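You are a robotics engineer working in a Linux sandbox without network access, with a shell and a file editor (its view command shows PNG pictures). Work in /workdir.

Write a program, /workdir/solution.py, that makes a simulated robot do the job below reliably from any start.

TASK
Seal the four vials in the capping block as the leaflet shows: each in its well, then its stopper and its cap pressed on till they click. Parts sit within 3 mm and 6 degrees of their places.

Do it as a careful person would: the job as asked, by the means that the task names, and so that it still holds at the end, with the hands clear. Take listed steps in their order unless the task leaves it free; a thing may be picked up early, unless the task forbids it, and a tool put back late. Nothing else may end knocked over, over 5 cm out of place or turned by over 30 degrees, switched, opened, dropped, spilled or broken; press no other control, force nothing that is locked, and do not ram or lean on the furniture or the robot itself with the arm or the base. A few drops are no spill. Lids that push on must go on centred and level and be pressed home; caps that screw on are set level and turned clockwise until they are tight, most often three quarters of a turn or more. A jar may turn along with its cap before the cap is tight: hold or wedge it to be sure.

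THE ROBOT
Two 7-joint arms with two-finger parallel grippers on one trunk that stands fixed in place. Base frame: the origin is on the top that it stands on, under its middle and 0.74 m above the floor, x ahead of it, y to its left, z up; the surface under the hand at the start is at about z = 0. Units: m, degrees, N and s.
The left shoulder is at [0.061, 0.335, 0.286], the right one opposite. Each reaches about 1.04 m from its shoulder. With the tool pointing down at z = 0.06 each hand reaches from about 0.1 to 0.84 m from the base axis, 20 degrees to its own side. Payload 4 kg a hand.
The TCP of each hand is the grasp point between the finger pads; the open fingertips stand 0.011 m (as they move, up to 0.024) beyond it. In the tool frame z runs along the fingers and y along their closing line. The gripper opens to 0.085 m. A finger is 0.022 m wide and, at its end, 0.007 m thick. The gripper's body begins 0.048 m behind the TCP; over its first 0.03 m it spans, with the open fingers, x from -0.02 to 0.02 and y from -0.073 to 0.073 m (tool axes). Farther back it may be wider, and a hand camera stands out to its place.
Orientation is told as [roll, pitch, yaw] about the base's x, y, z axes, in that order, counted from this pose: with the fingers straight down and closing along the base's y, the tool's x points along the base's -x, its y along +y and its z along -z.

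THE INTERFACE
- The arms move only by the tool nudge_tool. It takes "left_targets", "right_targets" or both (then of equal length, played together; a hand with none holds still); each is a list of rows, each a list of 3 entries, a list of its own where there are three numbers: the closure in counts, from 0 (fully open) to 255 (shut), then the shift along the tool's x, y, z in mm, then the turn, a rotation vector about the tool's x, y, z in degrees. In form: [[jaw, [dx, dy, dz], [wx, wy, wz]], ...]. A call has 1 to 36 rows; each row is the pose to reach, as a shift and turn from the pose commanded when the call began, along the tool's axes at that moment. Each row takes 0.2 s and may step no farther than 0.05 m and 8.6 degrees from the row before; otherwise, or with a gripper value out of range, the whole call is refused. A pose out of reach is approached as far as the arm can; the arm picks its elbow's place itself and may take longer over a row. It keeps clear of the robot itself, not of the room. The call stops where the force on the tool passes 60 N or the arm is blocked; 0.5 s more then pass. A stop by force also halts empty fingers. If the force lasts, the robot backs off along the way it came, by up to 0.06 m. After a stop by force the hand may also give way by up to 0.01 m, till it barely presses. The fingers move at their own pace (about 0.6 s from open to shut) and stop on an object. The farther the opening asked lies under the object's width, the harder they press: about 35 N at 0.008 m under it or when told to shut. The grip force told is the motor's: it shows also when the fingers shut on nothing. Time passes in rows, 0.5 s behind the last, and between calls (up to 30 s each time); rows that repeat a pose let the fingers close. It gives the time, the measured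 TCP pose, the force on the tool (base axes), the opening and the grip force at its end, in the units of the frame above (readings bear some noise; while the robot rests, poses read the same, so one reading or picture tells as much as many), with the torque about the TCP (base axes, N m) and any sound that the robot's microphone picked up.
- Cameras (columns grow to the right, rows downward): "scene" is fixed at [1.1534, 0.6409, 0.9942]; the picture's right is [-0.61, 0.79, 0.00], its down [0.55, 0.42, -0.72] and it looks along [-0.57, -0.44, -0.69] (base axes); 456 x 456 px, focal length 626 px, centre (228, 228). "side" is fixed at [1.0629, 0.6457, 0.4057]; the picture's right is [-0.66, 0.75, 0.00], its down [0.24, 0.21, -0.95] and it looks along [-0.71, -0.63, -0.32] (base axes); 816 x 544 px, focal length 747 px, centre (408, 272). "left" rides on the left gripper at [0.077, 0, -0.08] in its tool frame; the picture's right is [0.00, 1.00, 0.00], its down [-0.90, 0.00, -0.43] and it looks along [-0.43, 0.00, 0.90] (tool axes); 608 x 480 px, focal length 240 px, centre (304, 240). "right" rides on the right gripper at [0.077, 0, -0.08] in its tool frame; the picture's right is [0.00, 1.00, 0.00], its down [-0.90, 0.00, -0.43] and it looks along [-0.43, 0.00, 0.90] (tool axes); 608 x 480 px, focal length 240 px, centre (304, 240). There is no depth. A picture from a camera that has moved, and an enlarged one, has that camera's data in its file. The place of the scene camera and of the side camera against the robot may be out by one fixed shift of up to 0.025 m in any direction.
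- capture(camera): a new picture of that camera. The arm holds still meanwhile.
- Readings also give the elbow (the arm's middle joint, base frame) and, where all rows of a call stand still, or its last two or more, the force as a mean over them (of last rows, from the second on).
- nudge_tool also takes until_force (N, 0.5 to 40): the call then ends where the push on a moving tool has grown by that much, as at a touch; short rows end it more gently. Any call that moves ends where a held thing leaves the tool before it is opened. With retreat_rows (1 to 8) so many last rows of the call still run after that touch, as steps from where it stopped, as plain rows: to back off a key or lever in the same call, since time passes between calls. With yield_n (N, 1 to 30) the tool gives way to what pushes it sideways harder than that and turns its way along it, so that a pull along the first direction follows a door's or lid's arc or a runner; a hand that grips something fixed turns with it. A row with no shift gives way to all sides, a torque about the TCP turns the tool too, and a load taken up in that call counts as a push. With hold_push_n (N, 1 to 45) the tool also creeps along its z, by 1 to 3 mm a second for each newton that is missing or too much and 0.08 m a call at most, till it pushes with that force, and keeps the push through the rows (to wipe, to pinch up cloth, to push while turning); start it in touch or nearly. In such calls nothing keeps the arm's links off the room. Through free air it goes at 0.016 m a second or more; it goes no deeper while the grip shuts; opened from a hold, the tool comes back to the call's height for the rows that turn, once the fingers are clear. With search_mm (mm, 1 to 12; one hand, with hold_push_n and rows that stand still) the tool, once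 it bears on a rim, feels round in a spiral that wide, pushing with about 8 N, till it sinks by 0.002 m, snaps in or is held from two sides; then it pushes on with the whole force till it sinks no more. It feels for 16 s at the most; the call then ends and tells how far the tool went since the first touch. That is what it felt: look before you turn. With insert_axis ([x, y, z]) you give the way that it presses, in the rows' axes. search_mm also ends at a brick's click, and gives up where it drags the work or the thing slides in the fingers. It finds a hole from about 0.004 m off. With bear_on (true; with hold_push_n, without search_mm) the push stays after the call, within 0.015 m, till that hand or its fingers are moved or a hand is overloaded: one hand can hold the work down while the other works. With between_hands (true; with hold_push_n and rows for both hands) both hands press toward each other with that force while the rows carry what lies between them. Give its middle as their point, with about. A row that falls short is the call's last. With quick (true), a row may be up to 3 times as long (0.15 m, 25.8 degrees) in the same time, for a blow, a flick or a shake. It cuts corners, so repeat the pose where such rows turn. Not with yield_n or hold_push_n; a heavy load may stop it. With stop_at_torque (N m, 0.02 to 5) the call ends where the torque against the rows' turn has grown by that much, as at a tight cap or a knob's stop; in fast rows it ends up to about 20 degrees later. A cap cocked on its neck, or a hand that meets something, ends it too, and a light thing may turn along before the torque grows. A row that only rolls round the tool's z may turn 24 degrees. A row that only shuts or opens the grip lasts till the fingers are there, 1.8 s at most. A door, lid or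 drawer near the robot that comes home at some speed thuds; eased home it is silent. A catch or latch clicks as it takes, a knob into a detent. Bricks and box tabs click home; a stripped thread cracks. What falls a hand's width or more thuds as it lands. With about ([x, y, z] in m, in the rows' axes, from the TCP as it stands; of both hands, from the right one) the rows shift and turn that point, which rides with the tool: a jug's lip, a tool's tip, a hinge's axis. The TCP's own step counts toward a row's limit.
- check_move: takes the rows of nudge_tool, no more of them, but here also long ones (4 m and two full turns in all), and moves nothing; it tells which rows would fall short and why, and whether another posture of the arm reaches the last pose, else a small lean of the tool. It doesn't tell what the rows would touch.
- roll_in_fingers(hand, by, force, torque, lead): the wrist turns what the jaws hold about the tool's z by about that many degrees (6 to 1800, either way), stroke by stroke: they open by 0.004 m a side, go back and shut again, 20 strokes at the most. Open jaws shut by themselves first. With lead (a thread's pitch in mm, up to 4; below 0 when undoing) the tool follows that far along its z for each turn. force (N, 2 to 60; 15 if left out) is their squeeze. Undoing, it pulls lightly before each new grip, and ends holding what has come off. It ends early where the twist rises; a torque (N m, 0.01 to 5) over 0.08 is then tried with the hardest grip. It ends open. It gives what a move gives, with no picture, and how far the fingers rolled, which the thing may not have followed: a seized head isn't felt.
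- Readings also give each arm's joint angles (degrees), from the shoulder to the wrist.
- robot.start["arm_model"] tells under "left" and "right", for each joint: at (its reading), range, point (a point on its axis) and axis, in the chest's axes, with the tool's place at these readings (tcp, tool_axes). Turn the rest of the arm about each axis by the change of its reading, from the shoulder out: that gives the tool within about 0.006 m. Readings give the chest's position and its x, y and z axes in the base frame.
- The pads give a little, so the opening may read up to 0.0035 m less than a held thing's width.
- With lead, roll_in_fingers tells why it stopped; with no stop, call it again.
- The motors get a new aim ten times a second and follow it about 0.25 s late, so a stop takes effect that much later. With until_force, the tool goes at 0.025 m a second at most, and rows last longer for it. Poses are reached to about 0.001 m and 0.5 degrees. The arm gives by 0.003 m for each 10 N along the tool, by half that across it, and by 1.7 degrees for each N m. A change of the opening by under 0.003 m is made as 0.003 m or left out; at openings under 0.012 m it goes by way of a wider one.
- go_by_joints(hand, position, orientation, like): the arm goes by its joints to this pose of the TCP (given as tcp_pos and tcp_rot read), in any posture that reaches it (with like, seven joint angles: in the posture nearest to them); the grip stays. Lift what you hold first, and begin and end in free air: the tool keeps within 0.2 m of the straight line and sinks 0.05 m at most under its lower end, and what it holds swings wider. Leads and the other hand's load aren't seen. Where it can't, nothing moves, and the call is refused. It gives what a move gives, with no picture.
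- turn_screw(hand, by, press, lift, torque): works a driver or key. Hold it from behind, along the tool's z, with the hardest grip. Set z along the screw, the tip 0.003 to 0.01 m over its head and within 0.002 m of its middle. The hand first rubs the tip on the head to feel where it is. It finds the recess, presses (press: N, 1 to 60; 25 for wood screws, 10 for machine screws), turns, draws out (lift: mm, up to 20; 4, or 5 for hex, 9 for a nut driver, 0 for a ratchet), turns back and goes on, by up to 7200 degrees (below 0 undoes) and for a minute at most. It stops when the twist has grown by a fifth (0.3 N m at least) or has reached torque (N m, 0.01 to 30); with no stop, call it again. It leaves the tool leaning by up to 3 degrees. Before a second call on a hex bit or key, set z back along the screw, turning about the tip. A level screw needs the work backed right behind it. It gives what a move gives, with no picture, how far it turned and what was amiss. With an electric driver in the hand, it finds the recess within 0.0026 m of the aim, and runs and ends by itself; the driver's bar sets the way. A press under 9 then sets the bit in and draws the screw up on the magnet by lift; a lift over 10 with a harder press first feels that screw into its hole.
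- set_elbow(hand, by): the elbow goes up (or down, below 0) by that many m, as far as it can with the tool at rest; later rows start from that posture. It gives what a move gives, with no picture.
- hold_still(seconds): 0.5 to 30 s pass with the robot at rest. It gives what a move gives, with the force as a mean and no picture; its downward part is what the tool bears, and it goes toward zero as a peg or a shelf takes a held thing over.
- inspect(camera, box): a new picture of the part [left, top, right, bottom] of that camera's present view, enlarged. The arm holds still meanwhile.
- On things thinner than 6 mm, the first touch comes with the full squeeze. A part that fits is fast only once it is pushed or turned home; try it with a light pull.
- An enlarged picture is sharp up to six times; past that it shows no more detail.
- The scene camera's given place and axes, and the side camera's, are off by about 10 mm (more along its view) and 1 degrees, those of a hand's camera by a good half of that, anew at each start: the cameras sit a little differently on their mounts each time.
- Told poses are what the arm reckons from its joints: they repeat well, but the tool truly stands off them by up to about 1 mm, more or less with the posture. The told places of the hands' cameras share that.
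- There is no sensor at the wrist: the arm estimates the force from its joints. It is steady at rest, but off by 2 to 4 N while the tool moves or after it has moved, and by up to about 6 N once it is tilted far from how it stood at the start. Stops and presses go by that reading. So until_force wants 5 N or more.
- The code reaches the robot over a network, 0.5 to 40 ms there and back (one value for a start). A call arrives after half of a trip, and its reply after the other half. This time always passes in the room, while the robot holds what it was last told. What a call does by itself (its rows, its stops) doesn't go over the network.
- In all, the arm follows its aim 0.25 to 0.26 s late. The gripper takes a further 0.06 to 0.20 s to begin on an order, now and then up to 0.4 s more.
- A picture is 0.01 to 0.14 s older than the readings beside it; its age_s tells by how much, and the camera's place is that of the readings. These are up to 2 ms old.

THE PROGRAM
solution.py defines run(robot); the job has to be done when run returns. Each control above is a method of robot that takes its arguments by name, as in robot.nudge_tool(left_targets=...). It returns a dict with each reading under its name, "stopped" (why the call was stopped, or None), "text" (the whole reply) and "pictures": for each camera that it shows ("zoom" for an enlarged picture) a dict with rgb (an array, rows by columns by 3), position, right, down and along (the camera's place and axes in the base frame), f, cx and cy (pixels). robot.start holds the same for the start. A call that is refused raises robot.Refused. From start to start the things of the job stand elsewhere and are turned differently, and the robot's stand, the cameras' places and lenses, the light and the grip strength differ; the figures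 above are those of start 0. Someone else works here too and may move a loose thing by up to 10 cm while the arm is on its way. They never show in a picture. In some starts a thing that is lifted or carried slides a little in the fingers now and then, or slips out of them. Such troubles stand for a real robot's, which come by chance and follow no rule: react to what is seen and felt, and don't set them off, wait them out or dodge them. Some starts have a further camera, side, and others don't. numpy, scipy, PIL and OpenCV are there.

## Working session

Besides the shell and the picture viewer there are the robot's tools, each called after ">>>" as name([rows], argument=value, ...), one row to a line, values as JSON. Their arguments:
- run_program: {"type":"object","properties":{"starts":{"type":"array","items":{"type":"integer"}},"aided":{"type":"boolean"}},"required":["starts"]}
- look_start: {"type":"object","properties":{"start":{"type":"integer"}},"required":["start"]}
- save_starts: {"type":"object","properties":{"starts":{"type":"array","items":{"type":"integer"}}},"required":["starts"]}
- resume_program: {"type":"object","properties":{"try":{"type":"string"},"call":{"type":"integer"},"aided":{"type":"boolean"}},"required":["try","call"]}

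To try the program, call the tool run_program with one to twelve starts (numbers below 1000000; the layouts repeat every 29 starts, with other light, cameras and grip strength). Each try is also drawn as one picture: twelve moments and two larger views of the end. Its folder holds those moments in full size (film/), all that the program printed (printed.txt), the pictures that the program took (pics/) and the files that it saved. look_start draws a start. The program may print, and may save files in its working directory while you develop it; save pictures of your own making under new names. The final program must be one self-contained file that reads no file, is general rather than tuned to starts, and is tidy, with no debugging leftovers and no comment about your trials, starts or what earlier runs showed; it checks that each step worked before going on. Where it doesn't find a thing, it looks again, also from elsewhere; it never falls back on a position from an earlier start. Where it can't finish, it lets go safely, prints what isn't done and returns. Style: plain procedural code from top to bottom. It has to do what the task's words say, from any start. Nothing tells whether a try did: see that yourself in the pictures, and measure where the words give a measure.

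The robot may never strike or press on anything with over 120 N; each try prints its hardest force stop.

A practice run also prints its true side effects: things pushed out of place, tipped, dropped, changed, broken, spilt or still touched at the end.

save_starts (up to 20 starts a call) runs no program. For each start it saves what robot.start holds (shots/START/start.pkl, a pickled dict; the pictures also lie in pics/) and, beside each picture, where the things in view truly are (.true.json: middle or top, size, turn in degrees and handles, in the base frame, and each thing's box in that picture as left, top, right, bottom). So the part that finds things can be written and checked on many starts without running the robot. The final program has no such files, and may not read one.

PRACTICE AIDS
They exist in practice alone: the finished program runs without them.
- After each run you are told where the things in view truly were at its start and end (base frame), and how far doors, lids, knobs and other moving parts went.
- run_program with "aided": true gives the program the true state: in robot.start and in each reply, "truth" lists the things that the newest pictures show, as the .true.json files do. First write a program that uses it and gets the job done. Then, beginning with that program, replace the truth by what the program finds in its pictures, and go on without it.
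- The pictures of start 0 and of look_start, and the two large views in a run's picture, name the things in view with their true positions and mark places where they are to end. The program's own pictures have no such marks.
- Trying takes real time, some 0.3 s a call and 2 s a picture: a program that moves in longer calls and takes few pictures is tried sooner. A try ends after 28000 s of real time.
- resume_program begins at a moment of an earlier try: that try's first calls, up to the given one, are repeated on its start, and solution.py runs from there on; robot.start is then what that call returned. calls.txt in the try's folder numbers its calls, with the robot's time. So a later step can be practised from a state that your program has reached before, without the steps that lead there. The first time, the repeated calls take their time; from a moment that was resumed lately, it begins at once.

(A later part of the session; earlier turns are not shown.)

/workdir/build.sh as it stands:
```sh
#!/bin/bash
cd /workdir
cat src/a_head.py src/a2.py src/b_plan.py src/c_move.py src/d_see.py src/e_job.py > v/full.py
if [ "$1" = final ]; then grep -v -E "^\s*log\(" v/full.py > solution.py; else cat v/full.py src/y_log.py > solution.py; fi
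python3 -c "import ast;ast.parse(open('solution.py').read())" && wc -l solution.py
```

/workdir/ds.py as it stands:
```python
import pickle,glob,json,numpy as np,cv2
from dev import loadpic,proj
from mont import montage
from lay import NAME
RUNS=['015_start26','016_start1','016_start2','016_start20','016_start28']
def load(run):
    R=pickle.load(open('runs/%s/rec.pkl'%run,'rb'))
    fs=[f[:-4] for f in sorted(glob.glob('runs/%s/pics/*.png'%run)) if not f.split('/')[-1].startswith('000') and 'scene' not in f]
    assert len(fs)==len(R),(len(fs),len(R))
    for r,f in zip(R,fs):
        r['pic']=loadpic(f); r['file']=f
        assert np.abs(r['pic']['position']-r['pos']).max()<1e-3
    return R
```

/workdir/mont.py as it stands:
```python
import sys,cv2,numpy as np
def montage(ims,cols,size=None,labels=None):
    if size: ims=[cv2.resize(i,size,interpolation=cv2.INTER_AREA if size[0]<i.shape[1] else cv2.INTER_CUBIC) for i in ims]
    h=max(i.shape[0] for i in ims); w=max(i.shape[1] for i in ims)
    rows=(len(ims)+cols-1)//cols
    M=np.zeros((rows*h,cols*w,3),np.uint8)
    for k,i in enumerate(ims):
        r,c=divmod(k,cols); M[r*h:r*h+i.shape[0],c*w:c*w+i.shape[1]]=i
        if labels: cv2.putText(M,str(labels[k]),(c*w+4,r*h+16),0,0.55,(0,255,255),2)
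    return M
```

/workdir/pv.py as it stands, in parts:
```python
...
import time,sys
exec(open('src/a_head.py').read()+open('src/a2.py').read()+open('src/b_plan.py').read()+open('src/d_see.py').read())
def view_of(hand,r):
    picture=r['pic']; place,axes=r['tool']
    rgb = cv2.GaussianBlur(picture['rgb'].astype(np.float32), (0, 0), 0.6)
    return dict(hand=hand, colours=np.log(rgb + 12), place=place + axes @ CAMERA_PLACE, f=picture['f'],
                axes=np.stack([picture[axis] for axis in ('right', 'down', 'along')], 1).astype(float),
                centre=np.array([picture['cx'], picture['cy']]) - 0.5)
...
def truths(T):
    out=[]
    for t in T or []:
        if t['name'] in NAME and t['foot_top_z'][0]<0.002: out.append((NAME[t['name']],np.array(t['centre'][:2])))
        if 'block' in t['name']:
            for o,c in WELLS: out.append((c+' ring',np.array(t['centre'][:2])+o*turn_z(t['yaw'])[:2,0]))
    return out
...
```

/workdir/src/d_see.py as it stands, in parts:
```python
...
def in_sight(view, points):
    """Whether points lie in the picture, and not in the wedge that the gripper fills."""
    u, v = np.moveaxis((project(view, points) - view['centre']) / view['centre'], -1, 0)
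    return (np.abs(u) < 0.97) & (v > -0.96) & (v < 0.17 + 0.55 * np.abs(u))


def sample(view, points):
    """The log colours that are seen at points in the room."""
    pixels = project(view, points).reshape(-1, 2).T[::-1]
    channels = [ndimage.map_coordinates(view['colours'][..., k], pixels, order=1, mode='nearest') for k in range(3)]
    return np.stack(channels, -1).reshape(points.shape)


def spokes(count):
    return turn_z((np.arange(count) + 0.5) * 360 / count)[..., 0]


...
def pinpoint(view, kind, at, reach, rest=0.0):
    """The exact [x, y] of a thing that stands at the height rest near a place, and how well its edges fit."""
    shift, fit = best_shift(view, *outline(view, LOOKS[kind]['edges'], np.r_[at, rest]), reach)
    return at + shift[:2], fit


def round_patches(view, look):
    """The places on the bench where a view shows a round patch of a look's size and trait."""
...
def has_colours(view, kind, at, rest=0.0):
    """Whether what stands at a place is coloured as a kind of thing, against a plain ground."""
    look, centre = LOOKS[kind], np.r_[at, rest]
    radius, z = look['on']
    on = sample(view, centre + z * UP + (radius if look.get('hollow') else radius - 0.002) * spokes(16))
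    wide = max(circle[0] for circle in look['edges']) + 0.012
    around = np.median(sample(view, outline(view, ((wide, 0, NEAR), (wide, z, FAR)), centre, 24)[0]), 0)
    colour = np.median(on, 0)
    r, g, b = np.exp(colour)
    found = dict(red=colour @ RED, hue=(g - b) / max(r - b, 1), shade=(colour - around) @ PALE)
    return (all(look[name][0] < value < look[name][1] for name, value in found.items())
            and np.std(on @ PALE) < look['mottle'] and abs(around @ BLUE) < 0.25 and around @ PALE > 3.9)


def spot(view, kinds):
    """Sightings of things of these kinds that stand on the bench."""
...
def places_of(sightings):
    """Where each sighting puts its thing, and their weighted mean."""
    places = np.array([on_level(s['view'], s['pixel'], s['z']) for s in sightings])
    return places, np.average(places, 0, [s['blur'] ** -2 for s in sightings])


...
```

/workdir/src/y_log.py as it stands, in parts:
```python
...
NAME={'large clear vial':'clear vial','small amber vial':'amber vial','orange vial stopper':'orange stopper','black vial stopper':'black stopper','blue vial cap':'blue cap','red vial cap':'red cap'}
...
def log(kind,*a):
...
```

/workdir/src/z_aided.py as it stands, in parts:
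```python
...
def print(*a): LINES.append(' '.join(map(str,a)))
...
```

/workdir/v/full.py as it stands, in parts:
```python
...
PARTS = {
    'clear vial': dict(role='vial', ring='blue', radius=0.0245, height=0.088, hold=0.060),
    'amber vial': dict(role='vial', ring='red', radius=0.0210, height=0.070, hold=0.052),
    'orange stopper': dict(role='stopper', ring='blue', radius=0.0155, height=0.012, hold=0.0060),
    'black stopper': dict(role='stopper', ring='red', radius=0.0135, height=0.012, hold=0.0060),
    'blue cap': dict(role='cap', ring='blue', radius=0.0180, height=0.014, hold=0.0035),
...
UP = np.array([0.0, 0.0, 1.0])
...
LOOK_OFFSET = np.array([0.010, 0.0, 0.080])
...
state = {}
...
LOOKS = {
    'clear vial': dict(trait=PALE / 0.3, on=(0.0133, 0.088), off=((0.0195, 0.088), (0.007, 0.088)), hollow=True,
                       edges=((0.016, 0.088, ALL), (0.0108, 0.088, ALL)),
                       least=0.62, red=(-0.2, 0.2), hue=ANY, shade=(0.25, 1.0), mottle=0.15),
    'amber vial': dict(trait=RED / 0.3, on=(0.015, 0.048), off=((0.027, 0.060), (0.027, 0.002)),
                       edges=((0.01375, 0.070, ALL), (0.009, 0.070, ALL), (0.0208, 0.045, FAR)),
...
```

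```bash
cd /workdir && sed -n 166p runs/021_start33/log.txt; head -102 runs/021_start33/log.txt | grep -E "^  [A-Z]" | cut -c1-260 | grep -v JOINTS; python3 - <<'E'
import cv2,glob,re,pickle
from mont import *
run='runs/021_start33'
fs=[f for f in sorted(glob.glob(run+'/pics/*.png')) if not f.split('/')[-1].startswith('000')]
L=open(run+'/log.txt').read().split('\n')
ks=[int(L[i-1].split()[1]) for i in (146,163,170,173,176,179)]
print(ks)
cv2.imwrite('v/c.png',montage([cv2.imread(fs[k]) for k in ks],3,size=(532,420),labels=[str(k) for k in ks]))
R=pickle.load(open(run+'/rec.pkl','rb'))
for t in R[ks[2]]['truth']+R[ks[4]]['truth']:
    if 'clear' in t['name']: print(t)
E
```

```text
 277.1 r n16  -> [ -0.008  -0.674   0.106  82.5   -12.   ] err [194. 223.  44.] F[0.1, 0.3, 0.6] w0.0415 g0 elb0.188 stopped in row 7 (right hand): the held thing left the tool; the commanded pose is now the measured one 
  STOCK [  0.    -0.57 -94.18] 10 [clear vial red cap]
  STOCK [  0.    -0.57 -95.13] 11 [clear vial]
  STOCK [  0.    -0.57 -95.32] 12 [] [[orange stopper [ 0.152 -0.516]] [blue cap [ 0.118 -0.64 ]] [black stopper [ 0.244 -0.49 ]] [red cap [ 0.238 -0.596]] [blue cap [ 0.359 -0.48 ]] [amber vial [ 0.188 -0.392]] [red cap [ 0.191 -0.727]] [black stopper [ 0.154
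  MOUNT left 22 [ 0.001 -0.001 -0.     0.008 -0.006 -0.007 -0.   ]
  MOUNT right 26 [ 0.001  0.002 -0.002 -0.001  0.001 -0.001 -0.   ]
  PLAN amber vial [ 0.188 -0.392] None right -33 -180.00 142.50 5.39 [ 0.34 -0.64]
  PICK amber vial [ 0.188 -0.392] [ 0.188 -0.392]
  AGAIN [ 3.16 -3.44] 0.08 False
  STOCK [  0.    -0.57 -95.32] 11 [amber vial]
  STOCK [  0.    -0.57 -95.32] 12 [] [[orange stopper [ 0.152 -0.516]] [blue cap [ 0.118 -0.64 ]] [black stopper [ 0.244 -0.49 ]] [red cap [ 0.238 -0.596]] [blue cap [ 0.359 -0.48 ]] [red cap [ 0.191 -0.727]] [black stopper [ 0.154 -0.26 ]] [amber vial [ 0.297
[42, 47, 48, 49, 50, 51]
{'name': 'large clear vial', 'centre': [0.259, -0.345, 0.024], 'size': [0.049, 0.049, 0.088], 'yaw': -52.0, 'tilt': 90, 'foot_top_z': [-0.01, 0.059]}
{'name': 'large clear vial', 'centre': [-0.021, -0.229, 0.044], 'size': [0.049, 0.049, 0.088], 'yaw': 164.0, 'tilt': 0, 'foot_top_z': [0.0, 0.088]}
{'name': 'large clear vial', 'centre': [0.259, -0.345, 0.024], 'size': [0.049, 0.049, 0.088], 'yaw': -52.0, 'tilt': 90, 'foot_top_z': [-0.01, 0.059]}
{'name': 'large clear vial', 'centre': [-0.021, -0.229, 0.044], 'size': [0.049, 0.049, 0.088], 'yaw': 164.0, 'tilt': 0, 'foot_top_z': [0.0, 0.088]}
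```

View /workdir/v/c.png

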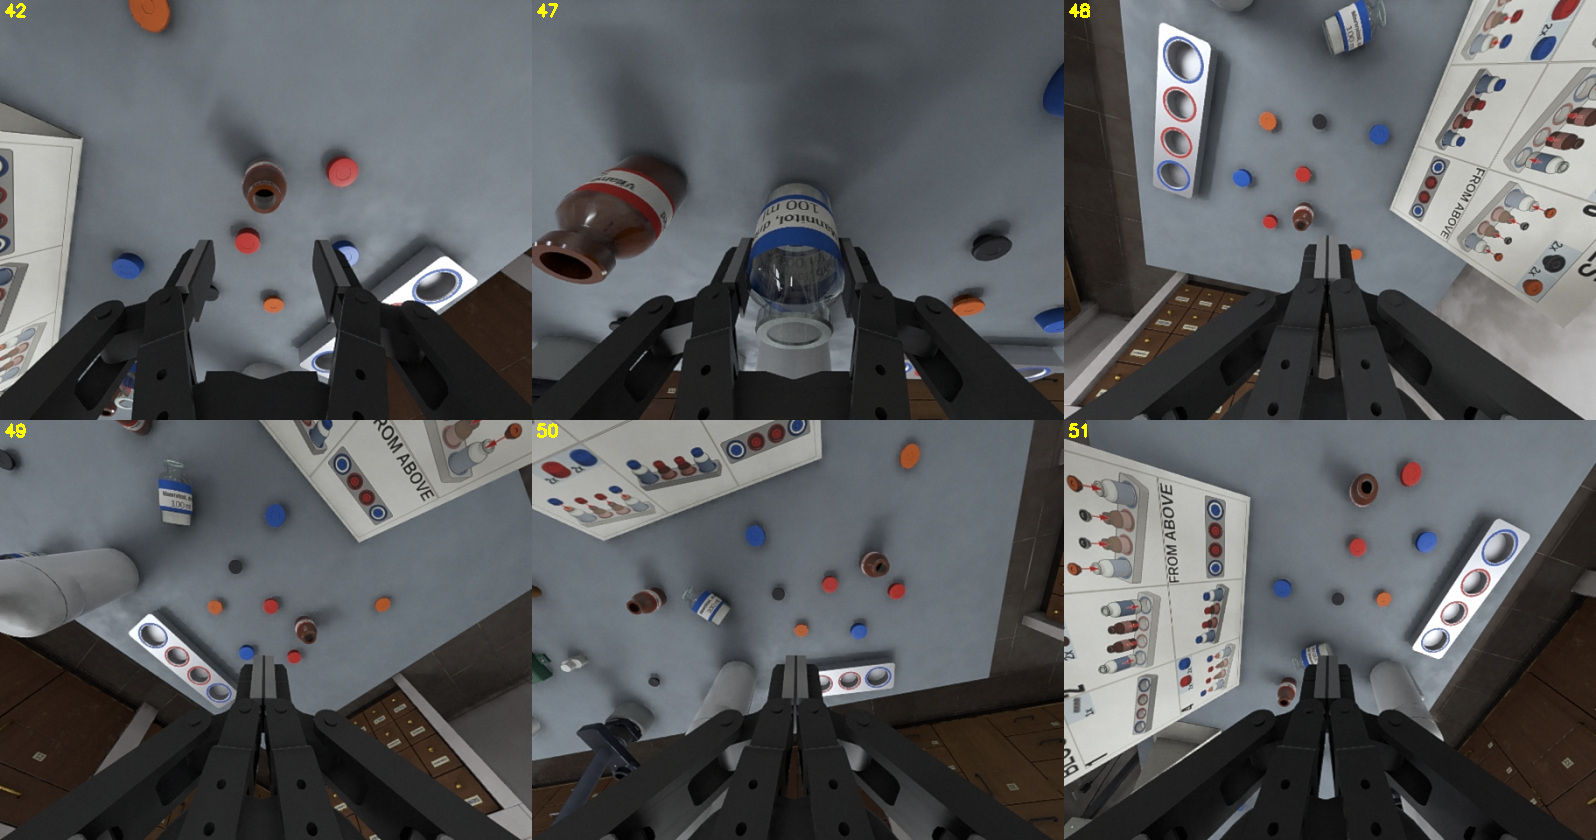

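```bash
cd /workdir && cat > p7.py <<'E'
from pv import *
R=load('021_start33'); r=R[42]; state['mount']=r['mount']; v=view_of(r['hand'],r)
kind='amber vial'; look=LOOKS[kind]
print([t for t in truths(r['truth']) if t[0]==kind])
for at in round_patches(v,look):
    p,fit=pinpoint(v,kind,at,0.012)
    print(at,has_colours(v,kind,at),p,fit,has_colours(v,kind,p))
at=np.array([0.26,-0.679]); centre=np.r_[at,0]; radius,z=look['on']
on=sample(v,centre+z*UP+(radius-0.002)*spokes(16)); print(np.exp(on).round()-12)
print(on@look['trait'],[sample(v,centre+z*UP+r*spokes(16))@look['trait'] for r,z in look['off']])
E
python3 p7.py
```

```text
[('amber vial', array([ 0.297, -0.238])), ('amber vial', array([ 0.26 , -0.679]))]
[-0.033 -0.708] True [-0.046 -0.722] 0.20435989 False
[-0.033 -0.668] False [-0.026 -0.656] 0.14887379 True
[ 0.257 -0.675] True [ 0.26  -0.679] 0.5240002 False
[[67. 52. 48.]
 [88. 68. 60.]
 [83. 50. 37.]
 [81. 79. 77.]
 [57. 55. 54.]
 [54. 52. 51.]
 [60. 59. 57.]
 [91. 81. 77.]
 [91. 57. 46.]
 [88. 70. 66.]
 [60. 36. 28.]
 [54. 34. 27.]
 [51. 37. 32.]
 [56. 40. 35.]
 [57. 40. 34.]
 [55. 37. 32.]]
[0.789 0.927 1.792 0.126 0.12  0.112 0.096 0.407 1.614 0.745 1.652 1.488 1.035 1.049 1.124 1.221] [array([-0.25 , -0.216, -0.204, -0.214, -0.194, -0.213, -0.232, -0.249, -0.26 , -0.259, -0.264, -0.239,  0.26 ,  0.399,  0.185, -0.225]), array([-0.23 , -0.227,  0.503,  1.038,  0.088,  0.06 ,  0.856,  1.38 ,  0.044, -0.263, -0.244, -0.274, -0.237, -0.244, -0.244, -0.237])]
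```

```bash
cd /workdir && cat > p8.py <<'E'
# detection regression: misses among parts in plain sight, and false alarms
from pv import *
from collections import Counter
from multiprocessing import Pool
def one(run):
    R=load(run); C=Counter(); out=[]
    for k,r in enumerate(R):
        if not r['truth'] or k<12 or (k%2 and r['tool'][0][2]>0.3): continue
        state['mount']=R[-1]['mount']; v=view_of(r['hand'],r)
        T=[(NAME[t['name']],np.array(t['centre'][:2])) for t in r['truth'] if t['name'] in NAME and t['foot_top_z'][0]<0.002 and t['tilt']<5]
        S=[(s['kind'],places_of([s])[1]) for s in spot(v,list(PARTS))]
        pl,ax=r['tool']
        for kind,at in T:
            P=np.r_[at,PARTS[kind]['height']]; loc=(P-pl)@ax
            if np.linalg.norm(loc-LOOK_OFFSET)<0.025:
                ok=any(k2==kind and np.hypot(*(a-at))<0.005 for k2,a in S); C['look',kind,ok]+=1
                if not ok: out.append(('miss',run,k,kind))
            elif pl[2]>0.3 and in_sight(v,P) and np.hypot(*(at-pl[:2]))<0.3:
                C['high',kind,any(k2==kind and np.hypot(*(a-at))<0.008 for k2,a in S)]+=1
        for kind,a in S:
            if not any(k2==kind and np.hypot(*(a-at))<0.015 for k2,at in T): C['false',kind,True]+=1
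    return C,out
if __name__=='__main__':
    tot=Counter()
    for C,out in Pool(2).map(one,sys.argv[1:]): tot+=C; print(out)
    for kind in PARTS: print(kind,'look %d/%d high %d/%d false %d'%(tot['look',kind,True],tot['look',kind,True]+tot['look',kind,False],tot['high',kind,True],tot['high',kind,True]+tot['high',kind,False],tot['false',kind,True]))
E
export OMP_NUM_THREADS=1; time python3 p8.py 019_start31 021_start29 021_start33
python3 - <<'E'
def sub(f,a,b):
    s=open(f).read(); assert a in s,(f,a); open(f,'w').write(s.replace(a,b,1))
sub('src/d_see.py',"colour = np.median(on, 0)","colour = np.median(on[np.argsort(on @ look['trait'])[5:]], 0)")
E
python3 p8.py 019_start31 021_start29 021_start33
```

```text
[]
[]
[('miss', '021_start33', 42, 'amber vial')]
clear vial look 11/11 high 6/6 false 8
amber vial look 6/7 high 24/25 false 10
orange stopper look 4/4 high 28/29 false 4
black stopper look 5/5 high 28/28 false 26
blue cap look 5/5 high 31/31 false 0
red cap look 4/4 high 37/37 false 1
[]
[]
[]
clear vial look 11/11 high 6/6 false 8
amber vial look 7/7 high 24/25 false 11
orange stopper look 4/4 high 28/29 false 4
black stopper look 5/5 high 28/28 false 22
blue cap look 5/5 high 31/31 false 0
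red cap look 4/4 high 37/37 false 1
real	1m6.974s
user	1m47.231s
sys	0m2.305s
```

```bash
cd /workdir && ./build.sh
```

```text
1241 solution.py
```

>>> run_program(starts=[36,44,48,49,52,57,54,38], aided=true)

```text
start 36: the program ran to its end; ended at 420 s after 363 calls; force stops 0; side effects: none; picture: runs/022_start36/film.png
truly, at the start (base frame, m): vial capping block middle [0.169, 0.001, 0.013], turned -94.0 degrees; large clear vial middle [0.274, 0.12, 0.044], turned -105.0 degrees; small amber vial middle [0.326, 0.033, 0.035], turned 114.0 degrees; small amber vial middle [0.038, 0.236, 0.035], turned 27.0 degrees; large clear vial middle [0.309, 0.226, 0.044], turned 57.0 degrees; orange vial stopper middle [0.341, -0.124, 0.006], turned -158.0 degrees; blue vial cap middle [0.317, -0.334, 0.007], turned -7.0 degrees; black vial stopper middle [0.192, 0.198, 0.006], turned 40.0 degrees; red vial cap middle [0.07, -0.206, 0.007], turned 134.0 degrees; black vial stopper middle [0.287, -0.075, 0.006], turned 24.0 degrees; red vial cap middle [0.266, -0.21, 0.007], turned 115.0 degrees; orange vial stopper middle [0.195, -0.18, 0.006], turned 31.0 degrees; blue vial cap middle [0.29, -0.271, 0.007], turned -102.0 degrees; vial sealing leaflet middle [0.557, 0.034, 0.133], turned -87.0 degrees
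truly, at the end (base frame, m): vial capping block middle [0.169, 0.001, 0.013], turned -94.0 degrees; large clear vial middle [0.162, -0.101, 0.05], turned -135.0 degrees; small amber vial middle [0.167, -0.032, 0.041], turned 129.0 degrees; small amber vial middle [0.172, 0.036, 0.041], turned 140.0 degrees; large clear vial middle [0.177, 0.103, 0.05], turned 65.0 degrees; orange vial stopper middle [0.177, 0.103, 0.092], turned -120.0 degrees; blue vial cap middle [0.162, -0.101, 0.094], turned -15.0 degrees; black vial stopper middle [0.172, 0.036, 0.074], turned 41.0 degrees; red vial cap middle [0.172, 0.036, 0.076], turned -128.0 degrees; black vial stopper middle [0.167, -0.032, 0.074], turned 45.0 degrees; red vial cap middle [0.167, -0.033, 0.078], turned 107.0 degrees; orange vial stopper middle [0.162, -0.101, 0.092], turned 29.0 degrees; blue vial cap middle [0.177, 0.103, 0.094], turned -94.0 degrees; syrup pump leaflet middle [0.549, 0.595, 0.133], turned -90.0 degrees; brass pump nut middle [0.37, 0.635, 0.007], turned 180.0 degrees; brass pump nut middle [0.37, 0.575, 0.007], turned 180.0 degrees
All four vials are sealed.

start 44: the program ran to its end; ended at 697 s after 589 calls; force stops 0; side effects: none; picture: runs/022_start44/film.png
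truly, at the start (base frame, m): vial capping block middle [0.225, -0.405, 0.013], turned -83.0 degrees; large clear vial middle [0.336, -0.248, 0.044], turned -28.0 degrees; small amber vial middle [0.248, -0.093, 0.035], turned -51.0 degrees; small amber vial middle [0.142, -0.096, 0.035], turned 112.0 degrees; large clear vial middle [0.382, -0.362, 0.044], turned 141.0 degrees; orange vial stopper middle [0.374, -0.508, 0.006], turned 165.0 degrees; blue vial cap middle [0.327, -0.617, 0.007], turned 173.0 degrees; black vial stopper middle [0.097, -0.25, 0.006], turned 42.0 degrees; red vial cap middle [0.36, -0.455, 0.007], turned 179.0 degrees; black vial stopper middle [0.131, -0.802, 0.006], turned 24.0 degrees; red vial cap middle [0.149, -0.702, 0.007], turned 143.0 degrees; orange vial stopper middle [0.23, -0.651, 0.006], turned 29.0 degrees; blue vial cap middle [0.304, -0.775, 0.007], turned -88.0 degrees; vial sealing leaflet middle [0.556, -0.497, 0.133], turned -84.0 degrees; cracked brown pump rotor middle [0.37, 0.015, 0.018], turned -90.0 degrees; white pump rotor middle [0.37, 0.105, 0.018], turned -90.0 degrees
truly, at the end (base frame, m): vial capping block middle [0.225, -0.405, 0.013], turned -83.0 degrees; large clear vial middle [0.212, -0.305, 0.05], turned -41.0 degrees; small amber vial middle [0.221, -0.372, 0.041], turned -78.0 degrees; small amber vial middle [0.23, -0.438, 0.041], turned -28.0 degrees; large clear vial middle [0.238, -0.506, 0.05], turned 103.0 degrees; orange vial stopper middle [0.238, -0.506, 0.092], turned 149.0 degrees; blue vial cap middle [0.212, -0.305, 0.094], turned -134.0 degrees; black vial stopper middle [0.221, -0.372, 0.074], turned 58.0 degrees; red vial cap middle [0.221, -0.372, 0.076], turned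 -174.0 degrees; black vial stopper middle [0.23, -0.438, 0.074], turned 31.0 degrees; red vial cap middle [0.23, -0.438, 0.076], turned -179.0 degrees; orange vial stopper middle [0.212, -0.305, 0.092], turned 103.0 degrees; blue vial cap middle [0.238, -0.506, 0.094], turned -73.0 degrees; vial sealing leaflet middle [0.556, -0.497, 0.133], turned -84.0 degrees
All four vials are sealed.

start 48: the program ran to its end; ended at 1225 s after 974 calls; force stops 0; side effects: none; picture: runs/022_start48/film.png
truly, at the start (base frame, m): vial capping block middle [0.206, 0.043, 0.013], turned -92.0 degrees; large clear vial middle [0.194, 0.421, 0.044], turned -127.0 degrees; small amber vial middle [0.342, 0.173, 0.035], turned -23.0 degrees; small amber vial middle [0.231, 0.327, 0.035], turned 21.0 degrees; large clear vial middle [0.32, 0.333, 0.044], turned 81.0 degrees; orange vial stopper middle [0.078, 0.018, 0.006], turned 172.0 degrees; blue vial cap middle [0.336, 0.081, 0.007], turned 30.0 degrees; black vial stopper middle [0.35, -0.082, 0.006], turned -16.0 degrees; red vial cap middle [0.32, -0.154, 0.007], turned 142.0 degrees; black vial stopper middle [0.199, 0.237, 0.006], turned -78.0 degrees; red vial cap middle [0.047, -0.228, 0.007], turned -73.0 degrees; orange vial stopper middle [0.065, 0.171, 0.006], turned -126.0 degrees; blue vial cap middle [0.108, -0.164, 0.007], turned 56.0 degrees; vial sealing leaflet middle [0.529, 0.054, 0.133], turned -91.0 degrees; cracked brown pump rotor middle [0.37, 0.515, 0.018], turned -90.0 degrees; white pump rotor middle [0.37, 0.605, 0.018], turned -90.0 degrees
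truly, at the end (base frame, m): vial capping block middle [0.206, 0.043, 0.013], turned -92.0 degrees; large clear vial middle [0.21, 0.145, 0.05], turned 161.0 degrees; small amber vial middle [0.204, 0.009, 0.041], turned -61.0 degrees; small amber vial middle [0.207, 0.078, 0.041], turned 13.0 degrees; large clear vial middle [0.202, -0.059, 0.05], turned 14.0 degrees; orange vial stopper middle [0.078, 0.018, 0.006], turned 172.0 degrees; blue vial cap middle [0.336, 0.081, 0.007], turned 30.0 degrees; black vial stopper middle [0.204, 0.009, 0.074], turned -24.0 degrees; red vial cap middle [0.32, -0.154, 0.007], turned 142.0 degrees; black vial stopper middle [0.207, 0.078, 0.074], turned -83.0 degrees; red vial cap middle [0.047, -0.228, 0.007], turned -73.0 degrees; orange vial stopper middle [0.21, 0.145, 0.092], turned -140.0 degrees; blue vial cap middle [0.108, -0.164, 0.007], turned 56.0 degrees; syrup pump leaflet middle [0.549, 0.695, 0.133], turned -90.0 degrees; white pump rotor middle [0.37, 0.605, 0.018], turned -90.0 degrees; brass pump nut middle [0.37, 0.675, 0.007], turned 180.0 degrees
Not done in well 1: cap
Not done in well 2: cap
Not done in well 3: cap
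Not done in well 4: stopper, cap

start 49: the program ran to its end; ended at 725 s after 545 calls; force stops 0; side effects: none; picture: runs/022_start49/film.png
truly, at the start (base frame, m): vial capping block middle [0.237, -0.432, 0.013], turned -90.0 degrees; large clear vial middle [0.168, -0.043, 0.044], turned -100.0 degrees; small amber vial middle [0.341, -0.343, 0.035], turned 174.0 degrees; small amber vial middle [0.094, -0.238, 0.035], turned 124.0 degrees; large clear vial middle [0.307, -0.185, 0.044], turned 33.0 degrees; orange vial stopper middle [0.158, -0.337, 0.006], turned 110.0 degrees; blue vial cap middle [0.361, -0.446, 0.007], turned 65.0 degrees; black vial stopper middle [0.21, -0.126, 0.006], turned 108.0 degrees; red vial cap middle [0.167, -0.772, 0.007], turned 179.0 degrees; black vial stopper middle [0.122, -0.636, 0.006], turned -98.0 degrees; red vial cap middle [0.141, -0.425, 0.007], turned -168.0 degrees; orange vial stopper middle [0.219, -0.607, 0.006], turned -164.0 degrees; blue vial cap middle [0.072, -0.766, 0.007], turned -74.0 degrees; vial sealing leaflet middle [0.555, -0.506, 0.133], turned -83.0 degrees; syrup pump leaflet middle [0.549, 0.195, 0.133], turned -90.0 degrees; cracked brown pump rotor middle [0.37, 0.015, 0.018], turned -90.0 degrees
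truly, at the end (base frame, m): vial capping block middle [0.237, -0.432, 0.013], turned -90.0 degrees; large clear vial middle [0.238, -0.534, 0.05], turned 131.0 degrees; small amber vial middle [0.237, -0.398, 0.041], turned 157.0 degrees; small amber vial middle [0.237, -0.466, 0.041], turned 139.0 degrees; large clear vial middle [0.237, -0.33, 0.05], turned 18.0 degrees; orange vial stopper middle [0.237, -0.33, 0.092], turned 34.0 degrees; blue vial cap middle [0.237, -0.33, 0.094], turned 71.0 degrees; black vial stopper middle [0.237, -0.398, 0.074], turned 94.0 degrees; red vial cap middle [0.237, -0.466, 0.076], turned -113.0 degrees; black vial stopper middle [0.237, -0.466, 0.074], turned -62.0 degrees; red vial cap middle [0.237, -0.398, 0.076], turned 131.0 degrees; orange vial stopper middle [0.238, -0.534, 0.092], turned -150.0 degrees; blue vial cap middle [0.238, -0.534, 0.096], turned -37.0 degrees; vial sealing leaflet middle [0.555, -0.506, 0.133], turned -83.0 degrees
All four vials are sealed.

start 52: the program ran to its end; ended at 442 s after 389 calls; force stops 0; side effects: none; picture: runs/022_start52/film.png
truly, at the start (base frame, m): vial capping block middle [0.205, -0.006, 0.013], turned -97.0 degrees; large clear vial middle [0.295, 0.198, 0.044], turned 139.0 degrees; small amber vial middle [0.072, 0.23, 0.035], turned 121.0 degrees; small amber vial middle [0.344, 0.03, 0.035], turned 17.0 degrees; large clear vial middle [0.087, 0.096, 0.044], turned -139.0 degrees; orange vial stopper middle [0.083, -0.112, 0.006], turned 125.0 degrees; blue vial cap middle [0.286, -0.409, 0.007], turned 59.0 degrees; black vial stopper middle [0.304, -0.187, 0.006], turned 93.0 degrees; red vial cap middle [0.385, -0.045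, 0.007], turned -174.0 degrees; black vial stopper middle [0.332, -0.239, 0.006], turned 144.0 degrees; red vial cap middle [0.097, -0.031, 0.007], turned 106.0 degrees; orange vial stopper middle [0.322, -0.12, 0.006], turned 16.0 degrees; blue vial cap middle [0.121, -0.235, 0.007], turned -63.0 degrees; vial sealing leaflet middle [0.554, 0.006, 0.133], turned -82.0 degrees
truly, at the end (base frame, m): vial capping block middle [0.205, -0.006, 0.013], turned -97.0 degrees; large clear vial middle [0.218, 0.096, 0.05], turned 139.0 degrees; small amber vial middle [0.21, 0.028, 0.041], turned 119.0 degrees; small amber vial middle [0.201, -0.039, 0.041], turned 32.0 degrees; large clear vial middle [0.193, -0.108, 0.05], turned -161.0 degrees; blue vial cap middle [0.193, -0.108, 0.094], turned 42.0 degrees; black vial stopper middle [0.201, -0.039, 0.074], turned 88.0 degrees; red vial cap middle [0.201, -0.039, 0.078], turned 164.0 degrees; black vial stopper middle [0.21, 0.028, 0.074], turned -164.0 degrees; red vial cap middle [0.21, 0.028, 0.076], turned 147.0 degrees; orange vial stopper middle [0.218, 0.096, 0.092], turned 49.0 degrees; blue vial cap middle [0.218, 0.096, 0.094], turned -71.0 degrees; syrup pump leaflet middle [0.549, 0.595, 0.133], turned -90.0 degrees; white pump rotor middle [0.37, 0.505, 0.018], turned -90.0 degrees
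All four vials are sealed.

start 57: the program ran to its end; ended at 529 s after 435 calls; force stops 0; side effects: none; picture: runs/022_start57/film.png
truly, at the start (base frame, m): vial capping block middle [0.127, 0.112, 0.013], turned 100.0 degrees; large clear vial middle [0.34, 0.136, 0.044], turned -126.0 degrees; small amber vial middle [0.264, 0.419, 0.035], turned 146.0 degrees; small amber vial middle [0.248, 0.208, 0.035], turned -89.0 degrees; large clear vial middle [0.103, 0.425, 0.044], turned 7.0 degrees; orange vial stopper middle [0.262, 0.344, 0.006], turned 21.0 degrees; blue vial cap middle [0.32, -0.287, 0.007], turned -31.0 degrees; black vial stopper middle [0.133, -0.162, 0.006], turned 172.0 degrees; red vial cap middle [0.247, -0.096, 0.007], turned -83.0 degrees; black vial stopper middle [0.302, -0.062, 0.006], turned 127.0 degrees; red vial cap middle [0.182, -0.313, 0.007], turned 172.0 degrees; orange vial stopper middle [0.373, 0.029, 0.006], turned 28.0 degrees; blue vial cap middle [0.298, 0.028, 0.007], turned -147.0 degrees; vial sealing leaflet middle [0.524, 0.136, 0.133], turned -85.0 degrees; cracked brown pump rotor middle [0.37, 0.515, 0.018], turned -90.0 degrees; white pump rotor middle [0.37, 0.605, 0.018], turned -90.0 degrees
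truly, at the end (base frame, m): vial capping block middle [0.125, 0.112, 0.013], turned 99.0 degrees; large clear vial middle [0.142, 0.012, 0.05], turned -164.0 degrees; small amber vial middle [0.131, 0.078, 0.041], turned 19.0 degrees; small amber vial middle [0.12, 0.145, 0.041], turned -75.0 degrees; large clear vial middle [0.108, 0.212, 0.05], turned -168.0 degrees; orange vial stopper middle [0.108, 0.212, 0.092], turned 5.0 degrees; blue vial cap middle [0.108, 0.212, 0.094], turned -91.0 degrees; black vial stopper middle [0.12, 0.145, 0.074], turned 165.0 degrees; red vial cap middle [0.12, 0.145, 0.076], turned -55.0 degrees; black vial stopper middle [0.131, 0.078, 0.074], turned 102.0 degrees; red vial cap middle [0.131, 0.078, 0.076], turned 172.0 degrees; orange vial stopper middle [0.142, 0.012, 0.092], turned -8.0 degrees; blue vial cap middle [0.142, 0.012, 0.094], turned -124.0 degrees; syrup pump leaflet middle [0.549, 0.695, 0.133], turned -90.0 degrees; white pump rotor middle [0.37, 0.605, 0.018], turned -90.0 degrees; brass pump nut middle [0.37, 0.675, 0.007], turned 180.0 degrees
All four vials are sealed.

start 54: the program ran to its end; ended at 545 s after 449 calls; force stops 0; side effects: none; picture: runs/022_start54/film.png
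truly, at the start (base frame, m): vial capping block middle [0.214, -0.416, 0.013], turned -87.0 degrees; large clear vial middle [0.213, -0.175, 0.044], turned 86.0 degrees; small amber vial middle [0.363, -0.326, 0.035], turned 149.0 degrees; small amber vial middle [0.099, -0.103, 0.035], turned 160.0 degrees; large clear vial middle [0.353, -0.253, 0.044], turned 3.0 degrees; orange vial stopper middle [0.084, -0.422, 0.006], turned 45.0 degrees; blue vial cap middle [0.109, -0.694, 0.007], turned -129.0 degrees; black vial stopper middle [-0.033, -0.323, 0.006], turned 166.0 degrees; red vial cap middle [0.361, -0.667, 0.007], turned 58.0 degrees; black vial stopper middle [0.171, -0.721, 0.006], turned -102.0 degrees; red vial cap middle [0.287, -0.651, 0.007], turned 34.0 degrees; orange vial stopper middle [0.203, -0.628, 0.006], turned -11.0 degrees; blue vial cap middle [0.23, -0.765, 0.007], turned 4.0 degrees; cracked brown pump rotor middle [0.37, 0.015, 0.018], turned -90.0 degrees; white pump rotor middle [0.37, 0.105, 0.018], turned -90.0 degrees; white pump rotor middle [0.2, 0.03, 0.018], turned -90.0 degrees
truly, at the end (base frame, m): vial capping block middle [0.214, -0.416, 0.013], turned -87.0 degrees; large clear vial middle [0.209, -0.314, 0.05], turned 65.0 degrees; small amber vial middle [0.212, -0.382, 0.041], turned 134.0 degrees; small amber vial middle [0.216, -0.449, 0.041], turned -82.0 degrees; large clear vial middle [0.219, -0.518, 0.05], turned -53.0 degrees; orange vial stopper middle [0.209, -0.314, 0.092], turned 45.0 degrees; blue vial cap middle [0.209, -0.314, 0.094], turned -61.0 degrees; black vial stopper middle [0.212, -0.382, 0.074], turned -100.0 degrees; red vial cap middle [0.212, -0.382, 0.076], turned 134.0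 degrees; black vial stopper middle [0.216, -0.449, 0.074], turned -66.0 degrees; red vial cap middle [0.216, -0.449, 0.076], turned 50.0 degrees; orange vial stopper middle [0.219, -0.518, 0.092], turned 4.0 degrees; blue vial cap middle [0.219, -0.518, 0.094], turned 26.0 degrees
All four vials are sealed.

start 38: the program ran to its end; ended at 428 s after 375 calls; force stops 0; side effects: none; picture: runs/022_start38/film.png
truly, at the start (base frame, m): vial capping block middle [0.189, 0.075, 0.013], turned -98.0 degrees; large clear vial middle [0.161, 0.286, 0.044], turned 64.0 degrees; small amber vial middle [0.15, 0.432, 0.035], turned -62.0 degrees; small amber vial middle [0.346, 0.419, 0.035], turned -55.0 degrees; large clear vial middle [0.304, 0.274, 0.044], turned 154.0 degrees; orange vial stopper middle [0.288, 0.191, 0.006], turned -73.0 degrees; blue vial cap middle [0.336, -0.104, 0.007], turned -82.0 degrees; black vial stopper middle [0.359, 0.187, 0.006], turned -34.0 degrees; red vial cap middle [0.071, 0.054, 0.007], turned -110.0 degrees; black vial stopper middle [0.128, -0.128, 0.006], turned 75.0 degrees; red vial cap middle [0.356, 0.059, 0.007], turned 166.0 degrees; orange vial stopper middle [0.243, -0.105, 0.006], turned 23.0 degrees; blue vial cap middle [0.154, -0.247, 0.007], turned 75.0 degrees; vial sealing leaflet middle [0.543, 0.083, 0.133], turned -97.0 degrees
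truly, at the end (base frame, m): vial capping block middle [0.189, 0.075, 0.013], turned -98.0 degrees; large clear vial middle [0.175, -0.026, 0.05], turned 87.0 degrees; small amber vial middle [0.194, 0.109, 0.041], turned -129.0 degrees; small amber vial middle [0.185, 0.042, 0.041], turned -137.0 degrees; large clear vial middle [0.203, 0.177, 0.05], turned 162.0 degrees; orange vial stopper middle [0.203, 0.177, 0.092], turned -65.0 degrees; blue vial cap middle [0.175, -0.026, 0.094], turned -98.0 degrees; black vial stopper middle [0.194, 0.109, 0.074], turned -19.0 degrees; red vial cap middle [0.194, 0.109, 0.076], turned -118.0 degrees; black vial stopper middle [0.185, 0.042, 0.074], turned 90.0 degrees; red vial cap middle [0.185, 0.042, 0.076], turned 143.0 degrees; orange vial stopper middle [0.175, -0.026, 0.092], turned 37.0 degrees; blue vial cap middle [0.203, 0.177, 0.094], turned 36.0 degrees; syrup pump leaflet middle [0.549, 0.695, 0.133], turned -90.0 degrees; white pump rotor middle [0.37, 0.605, 0.018], turned -90.0 degrees; brass pump nut middle [0.37, 0.675, 0.007], turned 180.0 degrees
All four vials are sealed.
```

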